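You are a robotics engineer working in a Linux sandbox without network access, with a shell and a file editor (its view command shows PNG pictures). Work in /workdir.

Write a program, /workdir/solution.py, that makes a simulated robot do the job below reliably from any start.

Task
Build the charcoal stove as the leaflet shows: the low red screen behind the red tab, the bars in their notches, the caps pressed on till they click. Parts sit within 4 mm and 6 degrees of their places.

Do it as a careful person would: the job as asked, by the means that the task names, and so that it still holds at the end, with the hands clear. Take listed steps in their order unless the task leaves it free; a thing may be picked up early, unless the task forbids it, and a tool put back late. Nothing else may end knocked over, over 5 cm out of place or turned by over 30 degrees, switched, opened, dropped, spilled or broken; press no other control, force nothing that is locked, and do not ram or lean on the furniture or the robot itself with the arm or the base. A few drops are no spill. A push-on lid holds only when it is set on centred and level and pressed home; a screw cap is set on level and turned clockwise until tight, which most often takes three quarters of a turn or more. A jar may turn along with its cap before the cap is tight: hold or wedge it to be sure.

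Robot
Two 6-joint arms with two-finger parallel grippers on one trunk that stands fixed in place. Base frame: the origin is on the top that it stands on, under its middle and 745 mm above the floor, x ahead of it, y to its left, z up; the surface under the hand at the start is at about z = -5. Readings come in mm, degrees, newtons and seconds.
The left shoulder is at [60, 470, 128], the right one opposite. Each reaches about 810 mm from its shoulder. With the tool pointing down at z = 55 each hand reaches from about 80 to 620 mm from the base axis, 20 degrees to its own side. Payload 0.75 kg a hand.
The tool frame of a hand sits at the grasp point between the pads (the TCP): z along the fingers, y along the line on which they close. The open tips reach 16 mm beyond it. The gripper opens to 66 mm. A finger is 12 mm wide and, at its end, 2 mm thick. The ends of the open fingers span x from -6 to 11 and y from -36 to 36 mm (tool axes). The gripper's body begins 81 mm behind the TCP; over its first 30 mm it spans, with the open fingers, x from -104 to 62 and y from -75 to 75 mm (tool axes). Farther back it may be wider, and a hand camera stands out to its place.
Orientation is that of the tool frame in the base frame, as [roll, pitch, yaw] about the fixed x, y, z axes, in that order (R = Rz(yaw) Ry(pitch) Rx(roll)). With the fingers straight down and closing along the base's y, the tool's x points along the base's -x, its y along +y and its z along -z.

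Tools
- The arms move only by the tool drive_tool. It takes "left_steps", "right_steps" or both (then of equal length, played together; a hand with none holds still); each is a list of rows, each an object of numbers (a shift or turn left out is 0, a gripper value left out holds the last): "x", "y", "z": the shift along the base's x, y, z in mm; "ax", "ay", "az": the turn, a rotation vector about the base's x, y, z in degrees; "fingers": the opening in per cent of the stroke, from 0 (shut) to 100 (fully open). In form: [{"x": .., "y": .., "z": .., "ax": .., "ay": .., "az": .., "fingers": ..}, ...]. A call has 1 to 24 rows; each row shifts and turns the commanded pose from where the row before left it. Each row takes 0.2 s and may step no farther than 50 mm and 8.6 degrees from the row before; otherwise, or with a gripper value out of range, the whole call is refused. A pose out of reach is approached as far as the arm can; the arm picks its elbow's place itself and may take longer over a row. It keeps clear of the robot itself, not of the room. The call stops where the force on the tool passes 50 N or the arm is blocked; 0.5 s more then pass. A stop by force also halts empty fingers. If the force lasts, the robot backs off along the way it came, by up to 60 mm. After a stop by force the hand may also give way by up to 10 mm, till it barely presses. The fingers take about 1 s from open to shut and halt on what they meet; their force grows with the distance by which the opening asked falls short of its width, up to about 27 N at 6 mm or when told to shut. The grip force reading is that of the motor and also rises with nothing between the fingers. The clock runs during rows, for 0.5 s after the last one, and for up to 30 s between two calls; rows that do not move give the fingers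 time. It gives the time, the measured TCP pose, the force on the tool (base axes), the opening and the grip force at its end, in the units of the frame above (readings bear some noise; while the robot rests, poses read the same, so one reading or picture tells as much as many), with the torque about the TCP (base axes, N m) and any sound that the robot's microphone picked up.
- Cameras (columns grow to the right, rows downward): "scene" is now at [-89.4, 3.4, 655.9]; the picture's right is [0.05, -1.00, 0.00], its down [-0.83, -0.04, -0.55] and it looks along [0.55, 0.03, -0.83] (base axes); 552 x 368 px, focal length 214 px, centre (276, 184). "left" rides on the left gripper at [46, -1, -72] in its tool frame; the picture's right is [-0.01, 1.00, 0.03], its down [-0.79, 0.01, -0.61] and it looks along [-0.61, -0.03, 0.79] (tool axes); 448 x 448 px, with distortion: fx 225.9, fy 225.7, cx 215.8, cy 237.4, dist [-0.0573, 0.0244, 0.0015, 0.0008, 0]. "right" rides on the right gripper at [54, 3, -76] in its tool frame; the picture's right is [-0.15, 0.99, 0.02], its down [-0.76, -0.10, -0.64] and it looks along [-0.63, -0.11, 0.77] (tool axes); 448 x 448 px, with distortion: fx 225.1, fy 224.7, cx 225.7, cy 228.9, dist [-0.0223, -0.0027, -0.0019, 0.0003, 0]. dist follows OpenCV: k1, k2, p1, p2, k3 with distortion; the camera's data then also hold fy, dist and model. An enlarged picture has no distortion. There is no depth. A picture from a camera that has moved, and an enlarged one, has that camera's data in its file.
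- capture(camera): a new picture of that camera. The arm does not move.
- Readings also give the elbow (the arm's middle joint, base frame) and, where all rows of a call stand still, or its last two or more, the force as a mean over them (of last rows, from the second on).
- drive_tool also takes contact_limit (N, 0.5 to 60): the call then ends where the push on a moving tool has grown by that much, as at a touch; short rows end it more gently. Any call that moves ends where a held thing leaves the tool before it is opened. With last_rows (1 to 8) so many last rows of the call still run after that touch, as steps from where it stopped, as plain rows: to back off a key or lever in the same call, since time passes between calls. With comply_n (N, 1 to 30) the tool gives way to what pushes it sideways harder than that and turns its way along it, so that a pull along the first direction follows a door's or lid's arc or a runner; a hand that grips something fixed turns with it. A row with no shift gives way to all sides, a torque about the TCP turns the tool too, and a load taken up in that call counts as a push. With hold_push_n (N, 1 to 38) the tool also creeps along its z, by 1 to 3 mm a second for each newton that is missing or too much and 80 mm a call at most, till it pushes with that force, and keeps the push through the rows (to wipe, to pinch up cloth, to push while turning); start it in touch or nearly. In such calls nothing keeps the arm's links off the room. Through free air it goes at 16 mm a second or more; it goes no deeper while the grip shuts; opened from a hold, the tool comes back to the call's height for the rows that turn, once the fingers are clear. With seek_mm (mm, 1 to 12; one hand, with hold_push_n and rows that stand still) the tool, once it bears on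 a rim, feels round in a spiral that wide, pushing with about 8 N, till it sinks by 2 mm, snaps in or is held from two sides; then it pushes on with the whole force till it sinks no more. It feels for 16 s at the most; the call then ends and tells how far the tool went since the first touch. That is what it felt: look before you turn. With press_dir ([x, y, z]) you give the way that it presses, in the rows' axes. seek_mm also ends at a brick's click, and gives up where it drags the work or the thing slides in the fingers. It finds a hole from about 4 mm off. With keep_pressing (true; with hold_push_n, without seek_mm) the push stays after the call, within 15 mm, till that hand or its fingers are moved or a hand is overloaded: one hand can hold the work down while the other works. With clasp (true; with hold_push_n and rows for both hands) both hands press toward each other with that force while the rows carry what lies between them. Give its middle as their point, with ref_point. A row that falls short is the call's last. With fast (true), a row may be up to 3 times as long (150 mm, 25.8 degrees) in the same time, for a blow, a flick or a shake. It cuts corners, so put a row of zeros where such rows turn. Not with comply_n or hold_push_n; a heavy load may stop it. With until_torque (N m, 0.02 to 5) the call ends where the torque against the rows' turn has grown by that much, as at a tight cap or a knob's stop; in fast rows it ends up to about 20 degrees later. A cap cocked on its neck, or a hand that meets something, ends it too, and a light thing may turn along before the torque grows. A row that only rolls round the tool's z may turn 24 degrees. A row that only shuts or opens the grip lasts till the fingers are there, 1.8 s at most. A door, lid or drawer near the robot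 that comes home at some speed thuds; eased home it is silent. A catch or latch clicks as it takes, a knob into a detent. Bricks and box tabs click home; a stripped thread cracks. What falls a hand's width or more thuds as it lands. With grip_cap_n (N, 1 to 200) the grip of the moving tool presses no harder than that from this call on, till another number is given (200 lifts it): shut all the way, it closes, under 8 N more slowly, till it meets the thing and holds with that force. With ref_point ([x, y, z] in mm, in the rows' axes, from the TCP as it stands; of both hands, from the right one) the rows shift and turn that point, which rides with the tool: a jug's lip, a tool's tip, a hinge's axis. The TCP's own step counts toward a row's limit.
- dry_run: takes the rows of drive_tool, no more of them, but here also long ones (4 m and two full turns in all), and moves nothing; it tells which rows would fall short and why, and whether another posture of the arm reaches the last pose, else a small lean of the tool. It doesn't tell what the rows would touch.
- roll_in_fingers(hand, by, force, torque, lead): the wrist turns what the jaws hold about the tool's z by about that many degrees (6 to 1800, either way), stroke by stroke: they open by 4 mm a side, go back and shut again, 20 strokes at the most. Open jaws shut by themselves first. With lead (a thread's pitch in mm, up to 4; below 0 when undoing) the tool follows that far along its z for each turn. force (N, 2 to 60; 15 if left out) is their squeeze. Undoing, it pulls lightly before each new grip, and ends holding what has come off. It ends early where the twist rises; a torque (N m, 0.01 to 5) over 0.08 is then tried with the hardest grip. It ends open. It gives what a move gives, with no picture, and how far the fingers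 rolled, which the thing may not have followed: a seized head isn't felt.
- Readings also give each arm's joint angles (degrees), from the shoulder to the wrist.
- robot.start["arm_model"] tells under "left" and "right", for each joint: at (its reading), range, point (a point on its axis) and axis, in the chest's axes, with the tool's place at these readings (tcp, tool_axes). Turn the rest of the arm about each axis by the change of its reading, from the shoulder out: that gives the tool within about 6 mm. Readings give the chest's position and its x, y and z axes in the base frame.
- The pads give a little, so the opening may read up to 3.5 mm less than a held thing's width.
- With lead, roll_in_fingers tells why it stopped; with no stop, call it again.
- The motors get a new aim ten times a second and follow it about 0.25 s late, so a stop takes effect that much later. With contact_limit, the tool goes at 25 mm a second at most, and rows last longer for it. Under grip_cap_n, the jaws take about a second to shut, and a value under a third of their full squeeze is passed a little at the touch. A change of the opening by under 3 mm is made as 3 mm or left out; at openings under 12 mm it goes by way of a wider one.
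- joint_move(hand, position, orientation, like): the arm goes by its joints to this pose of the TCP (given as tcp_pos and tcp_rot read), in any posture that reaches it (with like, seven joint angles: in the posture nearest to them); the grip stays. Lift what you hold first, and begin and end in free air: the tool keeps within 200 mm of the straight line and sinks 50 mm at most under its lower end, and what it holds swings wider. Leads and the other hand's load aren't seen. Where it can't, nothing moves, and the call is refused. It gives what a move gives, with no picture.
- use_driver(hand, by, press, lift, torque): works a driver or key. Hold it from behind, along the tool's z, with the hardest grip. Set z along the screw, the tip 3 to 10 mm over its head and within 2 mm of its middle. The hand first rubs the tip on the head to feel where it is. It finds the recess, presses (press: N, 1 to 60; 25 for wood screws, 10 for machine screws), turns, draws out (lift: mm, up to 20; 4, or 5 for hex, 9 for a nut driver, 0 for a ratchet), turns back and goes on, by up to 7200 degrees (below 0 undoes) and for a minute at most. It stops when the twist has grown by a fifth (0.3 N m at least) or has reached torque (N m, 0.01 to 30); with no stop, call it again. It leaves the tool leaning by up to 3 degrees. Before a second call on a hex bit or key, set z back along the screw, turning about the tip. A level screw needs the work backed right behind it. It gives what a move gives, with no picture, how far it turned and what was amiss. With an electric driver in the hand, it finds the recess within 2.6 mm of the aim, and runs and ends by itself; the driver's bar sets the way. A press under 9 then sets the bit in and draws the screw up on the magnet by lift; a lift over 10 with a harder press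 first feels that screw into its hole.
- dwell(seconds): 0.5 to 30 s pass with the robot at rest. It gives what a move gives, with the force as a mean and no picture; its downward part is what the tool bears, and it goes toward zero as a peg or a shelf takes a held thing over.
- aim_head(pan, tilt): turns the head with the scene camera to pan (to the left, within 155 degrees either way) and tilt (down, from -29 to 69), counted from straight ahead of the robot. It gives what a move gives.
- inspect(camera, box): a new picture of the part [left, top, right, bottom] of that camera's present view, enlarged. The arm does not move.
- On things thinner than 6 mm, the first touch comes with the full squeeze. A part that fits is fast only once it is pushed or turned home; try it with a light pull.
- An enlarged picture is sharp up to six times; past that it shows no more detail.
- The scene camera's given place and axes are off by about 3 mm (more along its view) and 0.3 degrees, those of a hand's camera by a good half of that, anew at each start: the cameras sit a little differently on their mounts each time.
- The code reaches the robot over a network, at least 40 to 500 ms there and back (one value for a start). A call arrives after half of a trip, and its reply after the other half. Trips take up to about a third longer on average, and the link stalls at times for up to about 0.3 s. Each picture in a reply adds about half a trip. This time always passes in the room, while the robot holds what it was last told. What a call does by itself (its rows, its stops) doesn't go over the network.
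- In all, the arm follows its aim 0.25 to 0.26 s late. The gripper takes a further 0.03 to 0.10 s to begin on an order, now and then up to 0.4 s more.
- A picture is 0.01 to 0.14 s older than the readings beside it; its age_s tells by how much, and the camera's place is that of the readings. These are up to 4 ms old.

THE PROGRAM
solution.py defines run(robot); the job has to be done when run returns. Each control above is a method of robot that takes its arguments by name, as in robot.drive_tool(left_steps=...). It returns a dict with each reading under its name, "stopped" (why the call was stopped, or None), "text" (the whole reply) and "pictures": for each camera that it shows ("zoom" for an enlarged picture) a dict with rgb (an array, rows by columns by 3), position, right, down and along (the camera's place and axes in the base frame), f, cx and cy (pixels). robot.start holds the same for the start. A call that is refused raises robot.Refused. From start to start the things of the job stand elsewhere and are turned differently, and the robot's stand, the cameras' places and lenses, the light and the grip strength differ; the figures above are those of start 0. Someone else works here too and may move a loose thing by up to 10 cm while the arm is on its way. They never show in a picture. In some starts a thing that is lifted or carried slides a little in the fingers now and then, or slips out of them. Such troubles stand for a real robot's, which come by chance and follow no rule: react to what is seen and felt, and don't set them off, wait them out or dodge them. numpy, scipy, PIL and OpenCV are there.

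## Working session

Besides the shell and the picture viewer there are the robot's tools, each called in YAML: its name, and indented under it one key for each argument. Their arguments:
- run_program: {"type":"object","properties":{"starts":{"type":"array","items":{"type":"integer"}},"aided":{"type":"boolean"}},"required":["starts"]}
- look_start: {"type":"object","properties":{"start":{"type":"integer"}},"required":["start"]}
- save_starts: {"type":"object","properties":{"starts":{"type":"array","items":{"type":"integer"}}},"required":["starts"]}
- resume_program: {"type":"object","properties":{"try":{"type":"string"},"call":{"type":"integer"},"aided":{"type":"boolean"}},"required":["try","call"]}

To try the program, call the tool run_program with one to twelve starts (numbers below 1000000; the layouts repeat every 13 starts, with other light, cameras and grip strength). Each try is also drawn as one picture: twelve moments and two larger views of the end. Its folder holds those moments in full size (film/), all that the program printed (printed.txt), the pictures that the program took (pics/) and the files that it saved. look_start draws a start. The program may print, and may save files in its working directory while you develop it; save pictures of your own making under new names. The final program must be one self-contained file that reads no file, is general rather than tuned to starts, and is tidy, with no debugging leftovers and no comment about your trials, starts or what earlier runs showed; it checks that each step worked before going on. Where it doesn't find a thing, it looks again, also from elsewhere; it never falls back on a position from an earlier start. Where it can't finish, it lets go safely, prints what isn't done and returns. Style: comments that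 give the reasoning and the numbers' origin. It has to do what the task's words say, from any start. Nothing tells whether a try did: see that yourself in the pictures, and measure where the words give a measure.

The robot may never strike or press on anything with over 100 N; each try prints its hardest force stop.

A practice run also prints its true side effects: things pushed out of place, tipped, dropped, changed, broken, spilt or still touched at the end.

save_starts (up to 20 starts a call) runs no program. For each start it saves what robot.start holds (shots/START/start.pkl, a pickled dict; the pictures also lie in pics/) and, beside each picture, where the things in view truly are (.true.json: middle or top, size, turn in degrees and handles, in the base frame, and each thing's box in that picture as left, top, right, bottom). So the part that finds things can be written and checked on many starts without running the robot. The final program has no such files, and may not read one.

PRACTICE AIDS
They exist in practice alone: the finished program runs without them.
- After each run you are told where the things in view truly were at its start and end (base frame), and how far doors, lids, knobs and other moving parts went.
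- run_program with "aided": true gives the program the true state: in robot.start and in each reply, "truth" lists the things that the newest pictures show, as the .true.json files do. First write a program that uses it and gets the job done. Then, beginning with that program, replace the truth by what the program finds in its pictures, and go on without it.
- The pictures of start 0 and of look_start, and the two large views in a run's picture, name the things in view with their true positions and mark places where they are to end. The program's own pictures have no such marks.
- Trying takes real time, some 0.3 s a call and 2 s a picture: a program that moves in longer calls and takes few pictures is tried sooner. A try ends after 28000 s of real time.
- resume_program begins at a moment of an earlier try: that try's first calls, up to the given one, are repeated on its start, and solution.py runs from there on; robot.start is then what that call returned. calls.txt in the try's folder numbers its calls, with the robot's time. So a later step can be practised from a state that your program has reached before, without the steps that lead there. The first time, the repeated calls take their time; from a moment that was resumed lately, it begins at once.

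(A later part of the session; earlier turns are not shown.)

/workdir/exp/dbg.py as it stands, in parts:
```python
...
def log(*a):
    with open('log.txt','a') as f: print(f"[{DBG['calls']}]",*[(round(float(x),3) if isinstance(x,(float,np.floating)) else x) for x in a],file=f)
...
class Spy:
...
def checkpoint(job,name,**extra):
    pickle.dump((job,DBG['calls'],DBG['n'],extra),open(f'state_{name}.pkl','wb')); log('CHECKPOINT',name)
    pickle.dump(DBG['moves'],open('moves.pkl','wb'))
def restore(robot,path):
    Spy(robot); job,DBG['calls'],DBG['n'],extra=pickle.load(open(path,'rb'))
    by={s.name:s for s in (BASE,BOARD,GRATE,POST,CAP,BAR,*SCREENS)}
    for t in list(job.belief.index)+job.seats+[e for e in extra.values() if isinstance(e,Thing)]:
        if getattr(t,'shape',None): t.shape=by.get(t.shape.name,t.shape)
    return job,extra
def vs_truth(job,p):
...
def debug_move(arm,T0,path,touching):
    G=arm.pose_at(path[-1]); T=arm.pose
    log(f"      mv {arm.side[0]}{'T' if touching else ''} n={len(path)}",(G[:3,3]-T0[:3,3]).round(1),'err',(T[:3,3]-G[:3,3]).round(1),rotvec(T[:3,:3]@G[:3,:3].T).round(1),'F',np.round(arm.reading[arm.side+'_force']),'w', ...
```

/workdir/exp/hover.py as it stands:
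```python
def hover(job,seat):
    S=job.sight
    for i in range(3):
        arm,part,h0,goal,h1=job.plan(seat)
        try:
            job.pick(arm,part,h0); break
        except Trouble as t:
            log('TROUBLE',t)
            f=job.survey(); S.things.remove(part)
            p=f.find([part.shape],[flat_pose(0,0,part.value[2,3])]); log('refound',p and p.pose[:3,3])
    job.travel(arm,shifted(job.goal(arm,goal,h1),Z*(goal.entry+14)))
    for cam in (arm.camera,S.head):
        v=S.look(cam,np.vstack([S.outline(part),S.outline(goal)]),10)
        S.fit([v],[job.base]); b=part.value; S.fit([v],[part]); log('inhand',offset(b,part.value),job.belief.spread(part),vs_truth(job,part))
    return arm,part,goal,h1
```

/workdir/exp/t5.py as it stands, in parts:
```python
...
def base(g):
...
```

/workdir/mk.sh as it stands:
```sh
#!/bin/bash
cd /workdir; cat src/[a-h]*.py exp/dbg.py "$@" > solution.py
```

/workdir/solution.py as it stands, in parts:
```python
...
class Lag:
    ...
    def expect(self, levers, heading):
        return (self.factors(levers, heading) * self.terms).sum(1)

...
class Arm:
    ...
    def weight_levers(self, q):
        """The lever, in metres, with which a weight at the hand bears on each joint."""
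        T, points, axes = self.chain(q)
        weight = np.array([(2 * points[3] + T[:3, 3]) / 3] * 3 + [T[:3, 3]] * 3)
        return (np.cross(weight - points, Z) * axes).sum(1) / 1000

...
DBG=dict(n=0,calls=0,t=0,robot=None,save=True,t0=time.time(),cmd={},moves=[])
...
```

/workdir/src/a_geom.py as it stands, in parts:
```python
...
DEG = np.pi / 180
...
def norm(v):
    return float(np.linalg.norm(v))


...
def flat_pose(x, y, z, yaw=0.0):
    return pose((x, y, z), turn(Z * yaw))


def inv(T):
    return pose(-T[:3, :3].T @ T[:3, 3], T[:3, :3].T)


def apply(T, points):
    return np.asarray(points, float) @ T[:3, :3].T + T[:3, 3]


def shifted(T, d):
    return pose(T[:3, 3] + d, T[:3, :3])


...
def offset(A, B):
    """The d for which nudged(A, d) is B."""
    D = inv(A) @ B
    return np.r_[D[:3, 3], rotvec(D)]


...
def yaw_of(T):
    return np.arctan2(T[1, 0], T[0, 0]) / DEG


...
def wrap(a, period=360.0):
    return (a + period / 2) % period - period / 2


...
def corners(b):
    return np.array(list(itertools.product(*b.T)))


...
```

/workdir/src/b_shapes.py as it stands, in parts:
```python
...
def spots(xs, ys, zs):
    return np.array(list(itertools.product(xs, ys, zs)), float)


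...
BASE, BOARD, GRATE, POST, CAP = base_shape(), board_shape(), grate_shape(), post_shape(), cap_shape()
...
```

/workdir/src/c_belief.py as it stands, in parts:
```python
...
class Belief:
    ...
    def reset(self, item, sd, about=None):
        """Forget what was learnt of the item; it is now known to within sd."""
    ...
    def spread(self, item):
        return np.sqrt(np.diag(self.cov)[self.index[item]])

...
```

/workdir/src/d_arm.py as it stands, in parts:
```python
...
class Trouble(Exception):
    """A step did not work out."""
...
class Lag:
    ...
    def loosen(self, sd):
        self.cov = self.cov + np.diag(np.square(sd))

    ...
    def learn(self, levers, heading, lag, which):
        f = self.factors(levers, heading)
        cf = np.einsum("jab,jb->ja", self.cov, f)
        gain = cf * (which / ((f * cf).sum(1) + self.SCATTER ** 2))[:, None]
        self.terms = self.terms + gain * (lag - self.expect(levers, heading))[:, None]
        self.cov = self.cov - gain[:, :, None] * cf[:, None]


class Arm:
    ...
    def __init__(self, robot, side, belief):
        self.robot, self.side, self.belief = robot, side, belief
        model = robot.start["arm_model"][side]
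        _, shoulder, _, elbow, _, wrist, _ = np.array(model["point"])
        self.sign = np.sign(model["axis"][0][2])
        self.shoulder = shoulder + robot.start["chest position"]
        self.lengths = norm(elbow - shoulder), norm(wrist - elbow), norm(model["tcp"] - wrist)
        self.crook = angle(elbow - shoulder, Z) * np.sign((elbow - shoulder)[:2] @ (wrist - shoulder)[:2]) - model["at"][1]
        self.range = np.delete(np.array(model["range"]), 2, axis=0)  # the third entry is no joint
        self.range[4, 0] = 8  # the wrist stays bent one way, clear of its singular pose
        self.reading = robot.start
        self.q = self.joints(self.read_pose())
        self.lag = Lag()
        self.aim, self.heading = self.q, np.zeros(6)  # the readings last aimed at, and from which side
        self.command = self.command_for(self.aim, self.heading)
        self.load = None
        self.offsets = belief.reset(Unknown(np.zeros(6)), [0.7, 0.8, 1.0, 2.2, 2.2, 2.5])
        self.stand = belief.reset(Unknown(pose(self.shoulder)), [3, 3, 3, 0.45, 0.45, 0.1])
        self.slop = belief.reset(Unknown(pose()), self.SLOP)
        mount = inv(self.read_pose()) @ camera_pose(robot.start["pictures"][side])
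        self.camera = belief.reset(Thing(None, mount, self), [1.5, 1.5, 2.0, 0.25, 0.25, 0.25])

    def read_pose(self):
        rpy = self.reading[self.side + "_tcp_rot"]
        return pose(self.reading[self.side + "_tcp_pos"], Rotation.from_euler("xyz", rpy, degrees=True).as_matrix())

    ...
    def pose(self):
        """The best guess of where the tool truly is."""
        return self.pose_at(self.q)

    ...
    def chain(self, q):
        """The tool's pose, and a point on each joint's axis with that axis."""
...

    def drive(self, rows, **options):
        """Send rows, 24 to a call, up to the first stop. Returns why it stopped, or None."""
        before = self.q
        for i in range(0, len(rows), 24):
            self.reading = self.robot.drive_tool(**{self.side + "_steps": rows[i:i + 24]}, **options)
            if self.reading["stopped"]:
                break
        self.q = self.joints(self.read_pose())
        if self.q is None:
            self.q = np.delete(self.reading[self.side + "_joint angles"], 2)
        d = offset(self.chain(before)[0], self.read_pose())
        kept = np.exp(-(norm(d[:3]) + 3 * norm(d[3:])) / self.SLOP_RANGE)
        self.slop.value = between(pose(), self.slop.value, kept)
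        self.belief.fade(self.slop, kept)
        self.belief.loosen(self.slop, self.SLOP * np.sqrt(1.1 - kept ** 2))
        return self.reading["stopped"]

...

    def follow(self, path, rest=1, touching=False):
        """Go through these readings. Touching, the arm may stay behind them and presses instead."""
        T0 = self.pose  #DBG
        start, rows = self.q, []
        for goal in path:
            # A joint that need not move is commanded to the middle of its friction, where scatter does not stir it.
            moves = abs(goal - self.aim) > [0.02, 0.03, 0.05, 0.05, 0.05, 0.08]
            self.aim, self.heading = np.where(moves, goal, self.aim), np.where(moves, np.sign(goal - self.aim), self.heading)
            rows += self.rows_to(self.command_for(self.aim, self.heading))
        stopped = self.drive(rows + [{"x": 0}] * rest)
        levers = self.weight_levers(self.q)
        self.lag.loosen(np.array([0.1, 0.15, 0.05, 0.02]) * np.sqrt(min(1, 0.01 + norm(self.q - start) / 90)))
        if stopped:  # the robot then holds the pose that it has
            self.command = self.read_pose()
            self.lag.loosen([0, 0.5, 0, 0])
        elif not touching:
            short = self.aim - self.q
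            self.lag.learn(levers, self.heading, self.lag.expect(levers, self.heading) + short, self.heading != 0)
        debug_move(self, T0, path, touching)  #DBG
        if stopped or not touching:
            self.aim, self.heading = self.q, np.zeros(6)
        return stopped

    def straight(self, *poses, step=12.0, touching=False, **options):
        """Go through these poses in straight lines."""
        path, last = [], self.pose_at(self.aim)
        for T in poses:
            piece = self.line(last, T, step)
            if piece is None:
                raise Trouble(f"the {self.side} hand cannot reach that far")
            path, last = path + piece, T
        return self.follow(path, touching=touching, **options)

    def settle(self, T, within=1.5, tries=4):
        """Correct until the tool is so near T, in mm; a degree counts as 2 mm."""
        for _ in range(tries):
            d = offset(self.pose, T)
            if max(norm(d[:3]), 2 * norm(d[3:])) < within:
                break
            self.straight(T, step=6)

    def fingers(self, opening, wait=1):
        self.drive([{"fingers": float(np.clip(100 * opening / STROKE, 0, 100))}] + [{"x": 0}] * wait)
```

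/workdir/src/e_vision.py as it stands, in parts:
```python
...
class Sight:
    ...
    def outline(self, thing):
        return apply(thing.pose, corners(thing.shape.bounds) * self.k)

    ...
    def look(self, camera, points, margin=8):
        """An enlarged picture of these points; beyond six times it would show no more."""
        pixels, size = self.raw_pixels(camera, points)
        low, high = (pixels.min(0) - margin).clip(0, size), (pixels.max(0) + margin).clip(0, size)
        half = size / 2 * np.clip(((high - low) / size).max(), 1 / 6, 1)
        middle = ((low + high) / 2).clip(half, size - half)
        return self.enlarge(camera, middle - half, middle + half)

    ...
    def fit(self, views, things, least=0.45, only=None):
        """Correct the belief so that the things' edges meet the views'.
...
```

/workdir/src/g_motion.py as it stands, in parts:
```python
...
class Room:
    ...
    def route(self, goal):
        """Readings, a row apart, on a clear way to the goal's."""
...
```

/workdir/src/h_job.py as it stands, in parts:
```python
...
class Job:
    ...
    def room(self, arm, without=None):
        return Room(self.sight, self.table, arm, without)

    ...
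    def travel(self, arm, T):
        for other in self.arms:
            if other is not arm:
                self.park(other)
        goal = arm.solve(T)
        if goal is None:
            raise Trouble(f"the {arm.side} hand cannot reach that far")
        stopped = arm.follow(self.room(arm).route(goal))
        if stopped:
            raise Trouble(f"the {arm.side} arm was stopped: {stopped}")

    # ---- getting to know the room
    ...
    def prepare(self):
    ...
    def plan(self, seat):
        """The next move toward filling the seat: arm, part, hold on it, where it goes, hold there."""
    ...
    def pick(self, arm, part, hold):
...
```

```bash
cd /workdir && cat >> exp/hover.py <<'EOF'
def rel(goal,part):
    T=inv(goal.pose)@part.pose; return np.r_[T[:3,3],T[:2,2]/DEG,wrap(yaw_of(T),90)]
EOF
cat > exp/e10.py <<'EOF'
def run(robot):
    job,e=restore(robot,'/workdir/runs/017_start0/state_hover.pkl')
    arm,part,goal,h1=[e[k] for k in('arm','part','goal','h1')]; S=job.sight
    G=job.goal(arm,goal,h1)
    arm.straight(shifted(G,Z*(goal.entry+5)))
    pts=apply(goal.pose,spots([-25,25],[-25,25],[0,50]))
    S.fit([S.look(c,pts) for c in (arm.camera,S.head)],[job.base,part])
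    for d in (X,-X,Y,-Y,1.6*X,-1.6*X,1.6*Y,-1.6*Y,2.4*X,-2.4*X,2.4*Y,-2.4*Y,3.5*X,-3.5*Y):
        G=shifted(job.goal(arm,goal,h1),d)
        arm.straight(shifted(G,Z*(goal.entry+6)),shifted(G,Z*(goal.entry-7)),step=3,touching=True)
        log('TAP',d,rel(goal,part)-[0,0,goal.entry,0,0,0],arm.reading['right_force'])
        arm.straight(shifted(G,Z*(goal.entry+10)),step=5)
    b=part.value;bb=job.base.pose
    job.belief.loosen(part,1); job.belief.loosen(job.base,[1,1,0,0,0,.3])
    S.fit([S.look(c,pts) for c in (arm.camera,S.head)],[job.base,part]); log(offset(b,part.value),offset(bb,job.base.pose))
    G=job.goal(arm,goal,h1)
    for z in (15,5,0,-3,-6,-10,-15):
        arm.straight(shifted(G,Z*z),step=3,touching=True)
        log('DOWN',z,rel(goal,part),arm.reading['right_force'],arm.reading['text'].split('head pan')[1])
    for d in (3*X,6*X,12*X,20*X,0*X):
        arm.straight(shifted(G,d),step=3,touching=True)
        log('SIDE',d,rel(goal,part),arm.reading['right_force'])
    b=part.value;bb=job.base.pose
    job.belief.loosen(part,1); job.belief.loosen(job.base,[3,3,0,0,0,1])
    S.fit([S.look(c,pts) for c in (arm.camera,S.head)],[job.base,part]); log(offset(b,part.value),offset(bb,job.base.pose))
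    checkpoint(job,'end',arm=arm,part=part,goal=goal,h1=h1)
EOF
./mk.sh exp/hover.py exp/e10.py
cat > lg.sh <<'EOF'
#!/bin/bash
d=$(ls -d /workdir/runs/* | tail -1); echo $d; grep -v -E "${1:-calib| mv }" $d/log.txt | cut -c1-${2:-200}
EOF
chmod +x lg.sh
```

```text
(no output)
```

resume_program:
  try: "017_start0"
  call: 74

```text
start 0: the program ran to its end; ended at 265 s after 47 calls; force stops 0; side effects: stove post is still touched; picture: runs/019_start0/film.png
truly, at the start (base frame, mm): coal grate middle [310.0, 311.0, 15.0], turned 82.0 degrees; coal grate middle [321.0, 451.0, 15.0], turned 56.0 degrees; low screen middle [478.0, 376.0, 34.0], turned 86.0 degrees; notched screen middle [516.0, 374.0, 57.0], turned -94.0 degrees; notched screen middle [600.0, 367.0, 57.0], turned -94.0 degrees; tall screen middle [558.0, 370.0, 57.0], turned -94.0 degrees; grooved post middle [388.0, -165.0, 72.0], turned 81.0 degrees; grooved post middle [377.0, -229.0, 72.0], turned 81.0 degrees; grooved post middle [367.0, -293.0, 72.0], turned 81.0 degrees; grooved post middle [357.0, -357.0, 72.0], turned -6.0 degrees; pot bar middle [127.0, -221.0, 20.0], turned 81.0 degrees; pot bar middle [170.0, -224.0, 20.0], turned 76.0 degrees; pot bar middle [225.0, -231.0, 20.0], turned 80.0 degrees; post cap middle [313.0, -172.0, 14.0], turned -133.0 degrees; post cap middle [295.0, -235.0, 14.0], turned -114.0 degrees; post cap middle [297.0, -282.0, 14.0], turned 138.0 degrees
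truly, at the end (base frame, mm): coal grate middle [310.0, 311.0, 15.0], turned 82.0 degrees; coal grate middle [321.0, 451.0, 15.0], turned 56.0 degrees; low screen middle [478.0, 376.0, 34.0], turned 86.0 degrees; notched screen middle [516.0, 374.0, 57.0], turned -94.0 degrees; notched screen middle [600.0, 367.0, 57.0], turned -94.0 degrees; tall screen middle [558.0, 370.0, 57.0], turned -94.0 degrees; grooved post middle [244.0, -16.0, 81.0], turned 87.0 degrees; grooved post middle [377.0, -229.0, 72.0], turned 81.0 degrees; grooved post middle [367.0, -293.0, 72.0], turned 81.0 degrees; grooved post middle [357.0, -357.0, 72.0], turned -6.0 degrees; pot bar middle [127.0, -221.0, 20.0], turned 81.0 degrees; pot bar middle [170.0, -224.0, 20.0], turned 76.0 degrees; pot bar middle [225.0, -231.0, 20.0], turned 80.0 degrees; post cap middle [313.0, -172.0, 14.0], turned -133.0 degrees; post cap middle [295.0, -235.0, 14.0], turned -114.0 degrees; post cap middle [297.0, -282.0, 14.0], turned 138.0 degrees
```

```bash
cd /workdir && ./lg.sh
```

```text
/workdir/runs/019_start0
[77]    fit#23 base+post right+scene q=0.93 zz=15.6 
[78] TAP [1. 0. 0.] [ 0.22 -0.01 -7.05  0.11 -0.2  -0.08] [-0.2, 1.6, 3.3]
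[80] TAP [-1. -0. -0.] [-0.51  0.32 -6.07 -0.21 -0.28 -0.19] [0.5, 1.9, 3.3]
[82] TAP [0. 1. 0.] [-0.12  0.43 -6.81  0.21 -0.14 -0.18] [-0.2, 0.1, 2.9]
[84] TAP [-0. -1. -0.] [-0.7   0.29 -6.29  0.01 -0.24  0.32] [1.2, 2.2, 3.2]
[86] TAP [1.6 0.  0. ] [ 0.13  0.07 -6.52  0.2  -0.37  0.32] [-1.2, -1.3, 1.4]
[88] TAP [-1.6 -0.  -0. ] [-0.78  0.22 -5.4  -0.2  -0.23  0.11] [1.3, 2.4, 2.9]
[90] TAP [0.  1.6 0. ] [-0.    0.89 -6.91  0.01 -0.16  0.12] [0.7, 0.7, 2.9]
[92] TAP [-0.  -1.6 -0. ] [-0.66  0.25 -5.94 -0.12 -0.55  0.1 ] [1.7, 2.7, 3.6]
[94] TAP [2.4 0.  0. ] [ 0.15  0.22 -6.04  0.12 -0.08  0.12] [0.0, 0.9, 4.1]
[96] TAP [-2.4 -0.  -0. ] [-0.57  0.47 -4.8  -0.4  -0.23  0.01] [1.9, 2.8, 4.2]
[98] TAP [0.  2.4 0. ] [ 0.36  0.83 -6.37  0.03  0.13  0.03] [0.0, 0.2, 3.1]
[100] TAP [-0.  -2.4 -0. ] [-0.   -1.62  0.4  -0.21 -0.46  0.02] [1.8, 4.1, 14.7]
[102] TAP [3.5 0.  0. ] [ 2.59  0.76  0.01 -0.12 -0.57 -0.07] [1.5, 5.5, 16.3]
[104] TAP [-0.  -3.5 -0. ] [-0.04 -3.21  0.39 -0.22 -0.45 -0.28] [1.3, 4.0, 15.6]
[107]    fit#24 base+post right+scene q=0.93 zz=25.8 
[107] [-0.26 -3.55 -0.45 -2.45  0.09  0.19] [-0.01  0.1  -0.1   0.01  0.    0.03]
[108] DOWN 15 [-0.45 -0.28 20.07 -0.26 -0.33  0.14] [3.6, 9.8, 0.8] , tilt: [11.9, 58.0]
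[109] DOWN 5 [-0.58 -0.02  4.82 -0.05 -0.16  0.31] [-2.2, -5.3, -1.2] , tilt: [11.9, 58.0]
[110] DOWN 0 [-0.72 -0.26  1.61  0.06 -0.06  0.1 ] [1.3, 2.5, 3.4] , tilt: [11.9, 58.0]
[111] DOWN -3 [-0.62  0.14  1.01  0.06 -0.06  0.  ] [2.2, 4.6, 12.0] , tilt: [11.9, 58.0]
[112] DOWN -6 [-0.6   0.09  1.01  0.05 -0.16 -0.1 ] [0.6, 2.7, 15.1] , tilt: [11.9, 58.0]
[113] DOWN -10 [-0.41  0.52  0.89 -0.08 -0.45  0.18] [-0.2, -1.7, 19.0] , tilt: [11.9, 58.0]
[114] DOWN -15 [-0.19  0.89  0.87 -0.21 -0.84  0.16] [-0.7, -3.0, 23.3] , tilt: [11.9, 58.0]
[115] SIDE [3. 0. 0.] [ 0.19  0.68  7.26 -0.09 -0.66  0.1 ] [-4.9, -8.1, -5.3]
[116] SIDE [6. 0. 0.] [0.23 0.59 1.07 0.28 0.11 0.22] [-5.6, -12.1, 0.1]
[117] SIDE [12.  0.  0.] [0.21 0.49 1.1  0.62 0.47 0.65] [-8.5, -15.1, 1.5]
[118] SIDE [20.  0.  0.] [-0.    0.32  1.16  1.15  0.82  0.68] [-12.6, -18.0, 3.0]
[119] SIDE [0. 0. 0.] [ 0.06  0.28  1.09  0.03 -0.37 -0.11] [5.8, 15.4, -0.8]
[121]    fit#25 base+post right+scene q=0.94 zz=2.8 
[121] [-0.22  0.21 -0.08  0.06  0.22 -0.07] [ 0.02  0.08 -0.03  0.   -0.   -0.01]
[121] CHECKPOINT end
```

```bash
cd /workdir && grep " mv " runs/019_start0/log.txt | tail -22 | cut -c1-150; cat > /tmp/a.py <<'EOF'
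import sys; sys.path.insert(0,'/workdir')
exec(open('/workdir/solution.py').read())
import types
class R: start={}
DBG['record']=False
for p in ('017_start0/state_hover','019_start0/state_end'):
    job,e=restore(R,f'/workdir/runs/{p}.pkl'); a=e['arm']; print(a.q); print(a.lag.terms); l=a.weight_levers(a.q); print(l, a.lag.expect(l,0*l), a.lag.expect(l,0*l+1)-a.lag.expect(l,0*l))
EOF
cd /tmp && python3 a.py
```

```text
[96]       mv rT n=8 [ -5.    0.3 -17.5] err [1.3 0.2 2.2] [ 0.2 -0.4  0. ] F [2. 3. 4.] w 20.2
[97]       mv r n=4 [-1.3 -0.2 14.8] err [ 0.1 -0.4  0.2] [-0.3 -0.1 -0. ] F [ 1.  2. -6.] w 20.2
[98]       mv rT n=7 [  2.3   2.8 -17.2] err [ 0.4 -1.4  0.6] [-0.1  0.   0. ] F [0. 0. 3.] w 20.2
[99]       mv r n=4 [-0.4  1.4 16.4] err [ 0.1 -1.2  0.7] [-0.  -0.1 -0. ] F [ 1.  2. -7.] w 20.2
[100]       mv rT n=7 [ -0.1  -3.6 -17.7] err [-0.4  0.1  7.4] [ 0.4 -0.2  0. ] F [ 2.  4. 15.] w 20.2
[101]       mv r n=4 [ 0.4 -0.1  9.6] err [-0.2 -0.6 -0.2] [-0.   0.1  0.1] F [ 0.  2. -6.] w 20.2
[102]       mv rT n=8 [  3.7   3.  -16.8] err [-1.1 -0.1  7. ] [ 0.6 -0.1 -0.1] F [ 2.  6. 16.] w 20.3
[103]       mv r n=4 [ 1.1  0.1 10. ] err [-0.5 -0.4 -0.5] [ 0.2  0.  -0. ] F [ 2.  2. -8.] w 20.2
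[104]       mv rT n=7 [ -3.   -3.1 -16.5] err [-0.5 -0.3  7.4] [ 0.4 -0.2 -0.3] F [ 1.  4. 16.] w 20.3
[105]       mv r n=4 [0.5 0.3 9.6] err [-0.9  0.1  1.4] [ 0.2 -0.1 -0. ] F [ 0.  1. -6.] w 20.3
[108]       mv rT n=7 [  1.3   3.8 -19.9] err [-0.9 -0.8  5.2] [ 0.3 -0.3  0.2] F [ 4. 10.  1.] w 20.3
[109]       mv rT n=4 [  0.9   0.8 -15.1] err [-0.7 -0.3 -0.1] [ 0.1 -0.1  0.3] F [-2. -5. -1.] w 20.3
[110]       mv rT n=2 [ 0.7  0.2 -4.8] err [-0.6 -0.3  1.6] [0.1 0.1 0.1] F [1. 2. 3.] w 20.2
[111]       mv rT n=1 [ 0.6  0.3 -4.6] err [-0.5  0.1  4. ] [0.1 0.1 0. ] F [ 2.  5. 12.] w 20.2
[112]       mv rT n=1 [ 0.5 -0.1 -7. ] err [-0.5 -0.1  7. ] [ 0.2  0.  -0.1] F [ 1.  3. 15.] w 20.2
[113]       mv rT n=2 [  0.5   0.1 -11. ] err [-0.5 -0.1 10.9] [ 0.5 -0.1  0.2] F [-0. -2. 19.] w 20.2
[114]       mv rT n=2 [  0.5   0.1 -15.9] err [-0.5 -0.3 15.9] [ 0.8 -0.2  0.2] F [-1. -3. 23.] w 20.2
[115]       mv rT n=6 [ 3.5  0.3 -0.9] err [-3.  -0.3  7.3] [ 0.7 -0.1  0.1] F [-5. -8. -5.] w 20.3
[116]       mv rT n=1 [ 6.   0.3 -7.3] err [-5.3  0.7  1.1] [-0.1  0.3  0.2] F [ -6. -12.   0.] w 20.3
[117]       mv rT n=2 [11.3 -0.7 -1.1] err [-10.8   1.1   1.1] [-0.4  0.6  0.6] F [ -8. -15.   2.] w 20.2
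[118]       mv rT n=3 [18.8 -1.1 -1.1] err [-18.3   1.5   1.2] [-0.8  1.2  0.7] F [-13. -18.   3.] w 20.2
[119]       mv rT n=7 [-1.7 -1.5 -1.2] err [ 0.1 -0.3  1.1] [ 0.4  0.  -0.1] F [ 6. 15. -1.] w 20.3
[ 68.7   26.84  69.39  -0.96  82.69 -15.08]
[[ 0.   -0.12  0.    0.16]
 [ 2.63 -0.16  1.53  0.12]
 [ 1.45  0.64 -0.03  0.33]
 [ 2.81  0.23 -0.    0.11]
 [ 1.06 -0.67 -0.19  0.13]
 [ 0.   -0.2  -0.    0.11]]
[ 0.   -0.49 -0.3  -0.   -0.   -0.  ] [-0.12 -1.44  0.21  0.22 -0.67 -0.2 ] [0.16 0.86 0.32 0.11 0.12 0.11]
[ 68.4   26.39  77.38  -0.58  72.56 -15.  ]
[[ 0.   -0.11  0.    0.09]
 [ 2.64  0.19  1.5   0.11]
 [ 1.49  0.31  0.1   0.35]
 [ 2.87  0.18  0.08  0.04]
 [ 1.04 -0.53 -0.18  0.15]
 [ 0.   -0.17 -0.    0.06]]
[ 0.   -0.48 -0.3  -0.   -0.01 -0.  ] [-0.11 -1.08 -0.13  0.18 -0.55 -0.17] [0.09 0.83 0.38 0.04 0.14 0.06]
```

```bash
cd /workdir
python3 - <<'EOF'
import re
p='src/d_arm.py'; s=open(p).read()
old=s[s.index('        stopped = self.drive(rows + [{"x": 0}] * rest)'):s.index('    def straight(')]
new='''        stopped = self.drive(rows + [{"x": 0}])
        levers = self.weight_levers(self.q)
        self.lag.loosen(np.array([0.1, 0.15, 0.05, 0.02]) * np.sqrt(min(1, 0.01 + norm(self.q - start) / 90)))
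        miss = (self.chain(self.q)[0] - self.chain(self.aim)[0])[:3, 3]
        if stopped:  # the robot then holds the pose that it has
            self.command = self.read_pose()
            self.lag.loosen([0, 0.5, 0, 0])
        elif not touching and not self.touching:
            short = self.aim - self.q
            self.lag.learn(levers, self.heading, self.lag.expect(levers, self.heading) + short, self.heading != 0)
        elif not touching and norm(miss) > 4:  # after a hard push the robot itself draws its command back
            self.command = shifted(self.command, miss)
        debug_move(self, T0, path, touching)  #DBG
        self.touching = touching
        if stopped or not touching:
            self.aim, self.heading = self.q, np.zeros(6)
        if stopped:
            raise Trouble(stopped)

'''
s=s.replace(old,new).replace('def follow(self, path, rest=1, touching=False)','def follow(self, path, touching=False)')
s=s.replace('        self.load = None\n','        self.load, self.touching, self.heard = None, False, ""\n')
s=s.replace('def straight(self, *poses, step=12.0, touching=False, **options):','def straight(self, *poses, step=12.0, touching=False):').replace('        return self.follow(path, touching=touching, **options)','        self.follow(path, touching)')
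s=s.replace('''    def drive(self, rows, **options):''','''    def drive(self, rows):''').replace('''rows[i:i + 24]}, **options)
''','''rows[i:i + 24]})
            self.heard += self.reading["text"]
''').replace('        before = self.q\n','        before, self.heard = self.q, ""\n')
open(p,'w').write(s)
p='src/h_job.py'; s=open(p).read()
s=s.replace('''        stopped = arm.follow(self.room(arm).route(goal))
        if stopped:
            raise Trouble(f"the {arm.side} arm was stopped: {stopped}")
''','''        arm.follow(self.room(arm).route(goal))
''')
s=s.rstrip()+'''

    def misfit(self, part, seat):
        """How far each corner of the part's underside is from where the seat has it."""
        T = inv(seat.pose) @ part.pose
        spin = yaw_of(T) - wrap(yaw_of(T), 360 / part.shape.symmetry)
        underside = corners(part.shape.bounds)[::2] * self.k
        return apply(T, underside) - apply(flat_pose(0, 0, 0, spin), underside)

    def built(self):
        return [self.base] + [seat.part for seat in self.seats if seat.part]

    def eye_up(self, arm, seat):
        """See how the load sits in the fingers, and how the hand stands to the stove."""
        part, sight = arm.load, self.sight
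        points = np.vstack([sight.outline(part), sight.outline(seat)])
        views = [sight.look(camera, points, 10) for camera in (arm.camera, sight.head)]
        before = part.value  #DBG
        # Between the pads a part can slide two ways and pivot.
        self.belief.loosen(part, [3, 0.2, 3, 0.3, 4, 0.3], about=inv(part.value) @ pose(10 * Z))
        seen = sight.fit(views, [part], 0.5)
        sight.fit(views, self.built())
        log("inhand", offset(inv(before), inv(part.value)), self.belief.spread(part), vs_truth(self, part))  #DBG
        if not seen:
            raise Trouble(f"the {part.shape.name} is not seen in the hand")

    def put(self, arm, seat, hold):
        part, sight = arm.load, self.sight

        def above(height):
            return shifted(self.goal(arm, seat, hold), Z * height)

        self.travel(arm, above(seat.entry + 18))
        self.eye_up(arm, seat)
        for _ in range(6):
            arm.straight(above(seat.entry + 9), step=5)
            arm.settle(above(seat.entry + 9), 1.5)
            arm.straight(above(max(seat.entry - 9, -2)), step=3, touching=True)
            self.eye_up(arm, seat)
            log("probe", (self.misfit(part, seat) - Z * seat.entry)[[0, 3]].ravel())  #DBG
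            if self.misfit(part, seat)[:, 2].max() < max(seat.entry - 2.5, 2):
                break
            arm.straight(shifted(arm.pose, Z * 16), step=5)
        else:
            raise Trouble(f"the {seat.name} does not go in")
        checkpoint(self, "in_" + seat.name.replace(" ", "_"), arm=arm, part=part, goal=seat, h1=hold)  #DBG
        for depth in (4, 12, 20, 28, 36) if part.shape is CAP else (4, 10):
            arm.straight(above(-depth), step=5, touching=True)
            log("home", depth, self.misfit(part, seat)[[0, 3]].ravel(), arm.reading[arm.side + "_force"], arm.heard.split("head pan")[-1][22:])  #DBG
            if "click" in arm.heard if part.shape is CAP else self.misfit(part, seat)[:, 2].mean() < 1.5:
                break
        arm.straight(above(-2), step=10, touching=True)
        arm.fingers(hold.grasp.width * self.k + hold.grasp.slack)
        part.value, part.parent, arm.load = inv(seat.parent.pose) @ self.goal(arm, seat, hold) @ part.value, seat.parent, None
        self.belief.reset(part, [1, 1, 1, 1, 1, 1])
        arm.lag.loosen([0.3, 0, 0.2, 0])
        arm.straight(shifted(arm.pose, (seat.pose @ (hold.back - hold.tool))[:3, 3]))
        seen = sight.fit([sight.look(camera, sight.outline(part)) for camera in (arm.camera, sight.head)], [part])
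        log("placed", seen, self.misfit(part, seat)[[0, 3]].ravel(), vs_truth(self, part))  #DBG
        if not seen or abs(self.misfit(part, seat)).max() > 3:
            raise Trouble(f"the {seat.name} does not sit right")
        seat.part = part


'''
open(p,'w').write(s)
EOF
cat > exp/e11.py <<'EOF'
FROM='/workdir/runs/016_start0/state_prep.pkl'
def run(robot):
    if FROM:
        job,_=restore(robot,FROM)
        for a in job.arms: a.__dict__.setdefault('touching',False)
    else:
        job=Job(Spy(robot)); job.prepare(); checkpoint(job,'prep')
    for n,seat in enumerate(job.seats):
        while not seat.part:
            t=time.time()
            arm,part,h0,goal,h1=job.plan(seat); log('plantime',time.time()-t)
            job.pick(arm,part,h0)
            job.put(arm,goal,h1)
            checkpoint(job,f's{n}' + ('' if goal is seat else 'w'))
EOF
./mk.sh exp/e11.py
```

```text
(no output)
```

resume_program:
  try: "016_start0"
  call: 63
  aided: true

```text
start 0: the program crashed; ended at 805 s after 412 calls; force stops 1, the hardest at 50 N; side effects: stove bar is still touched; picture: runs/020_start0/film.png
truly, at the start (base frame, mm): coal grate middle [310.0, 311.0, 15.0], turned 82.0 degrees; coal grate middle [321.0, 451.0, 15.0], turned 56.0 degrees; low screen middle [478.0, 376.0, 34.0], turned 86.0 degrees; notched screen middle [516.0, 374.0, 57.0], turned -94.0 degrees; notched screen middle [600.0, 367.0, 57.0], turned -94.0 degrees; tall screen middle [558.0, 370.0, 57.0], turned -94.0 degrees; grooved post middle [388.0, -165.0, 72.0], turned 81.0 degrees; grooved post middle [377.0, -229.0, 72.0], turned 81.0 degrees; grooved post middle [367.0, -293.0, 72.0], turned 81.0 degrees; grooved post middle [357.0,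 -357.0, 72.0], turned -6.0 degrees; pot bar middle [127.0, -221.0, 20.0], turned 81.0 degrees; pot bar middle [170.0, -224.0, 20.0], turned 76.0 degrees; pot bar middle [225.0, -231.0, 20.0], turned 80.0 degrees; post cap middle [313.0, -172.0, 14.0], turned -133.0 degrees; post cap middle [295.0, -235.0, 14.0], turned -114.0 degrees; post cap middle [297.0, -282.0, 14.0], turned 138.0 degrees
truly, at the end (base frame, mm): coal grate middle [353.0, 127.0, 34.0], turned 88.0 degrees; coal grate middle [350.0, 39.0, 34.0], turned 88.0 degrees; low screen middle [248.0, 86.0, 63.0], turned 88.0 degrees; notched screen middle [348.0, -20.0, 87.0], turned 178.0 degrees; notched screen middle [356.0, 188.0, 87.0], turned 178.0 degrees; tall screen middle [456.0, 79.0, 87.0], turned 88.0 degrees; grooved post middle [460.0, 185.0, 81.0], turned -2.0 degrees; grooved post middle [243.0, -17.0, 81.0], turned 88.0 degrees; grooved post middle [251.0, 192.0, 81.0], turned 88.0 degrees; grooved post middle [452.0, -24.0, 81.0], turned 88.0 degrees; pot bar middle [127.0, -212.0, 21.0], turned 80.0 degrees; pot bar middle [170.0, -224.0, 20.0], turned 76.0 degrees; pot bar middle [225.0, -231.0, 20.0], turned 80.0 degrees; post cap middle [313.0, -172.0, 14.0], turned -133.0 degrees; post cap middle [295.0, -235.0, 14.0], turned -114.0 degrees; post cap middle [297.0, -282.0, 14.0], turned 138.0 degrees
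Traceback (most recent call last):
  File "solution.py", line 1485, in run
    job.put(arm,goal,h1)
    ~~~~~~~^^^^^^^^^^^^^
  File "solution.py", line 1366, in put
    self.travel(arm, above(seat.entry + 18))
    ~~~~~~~~~~~^^^^^^^^^^^^^^^^^^^^^^^^^^^^^
  File "solution.py", line 1148, in travel
    arm.follow(self.room(arm).route(goal))
    ~~~~~~~~~~^^^^^^^^^^^^^^^^^^^^^^^^^^^^
  File "solution.py", line 594, in follow
    raise Trouble(stopped)
<run_path>.Trouble: stopped in row 2 (left hand): the force on the tool passed its limit at 50 N (the readings are from after the stop); the commanded pose is now the measured one
```

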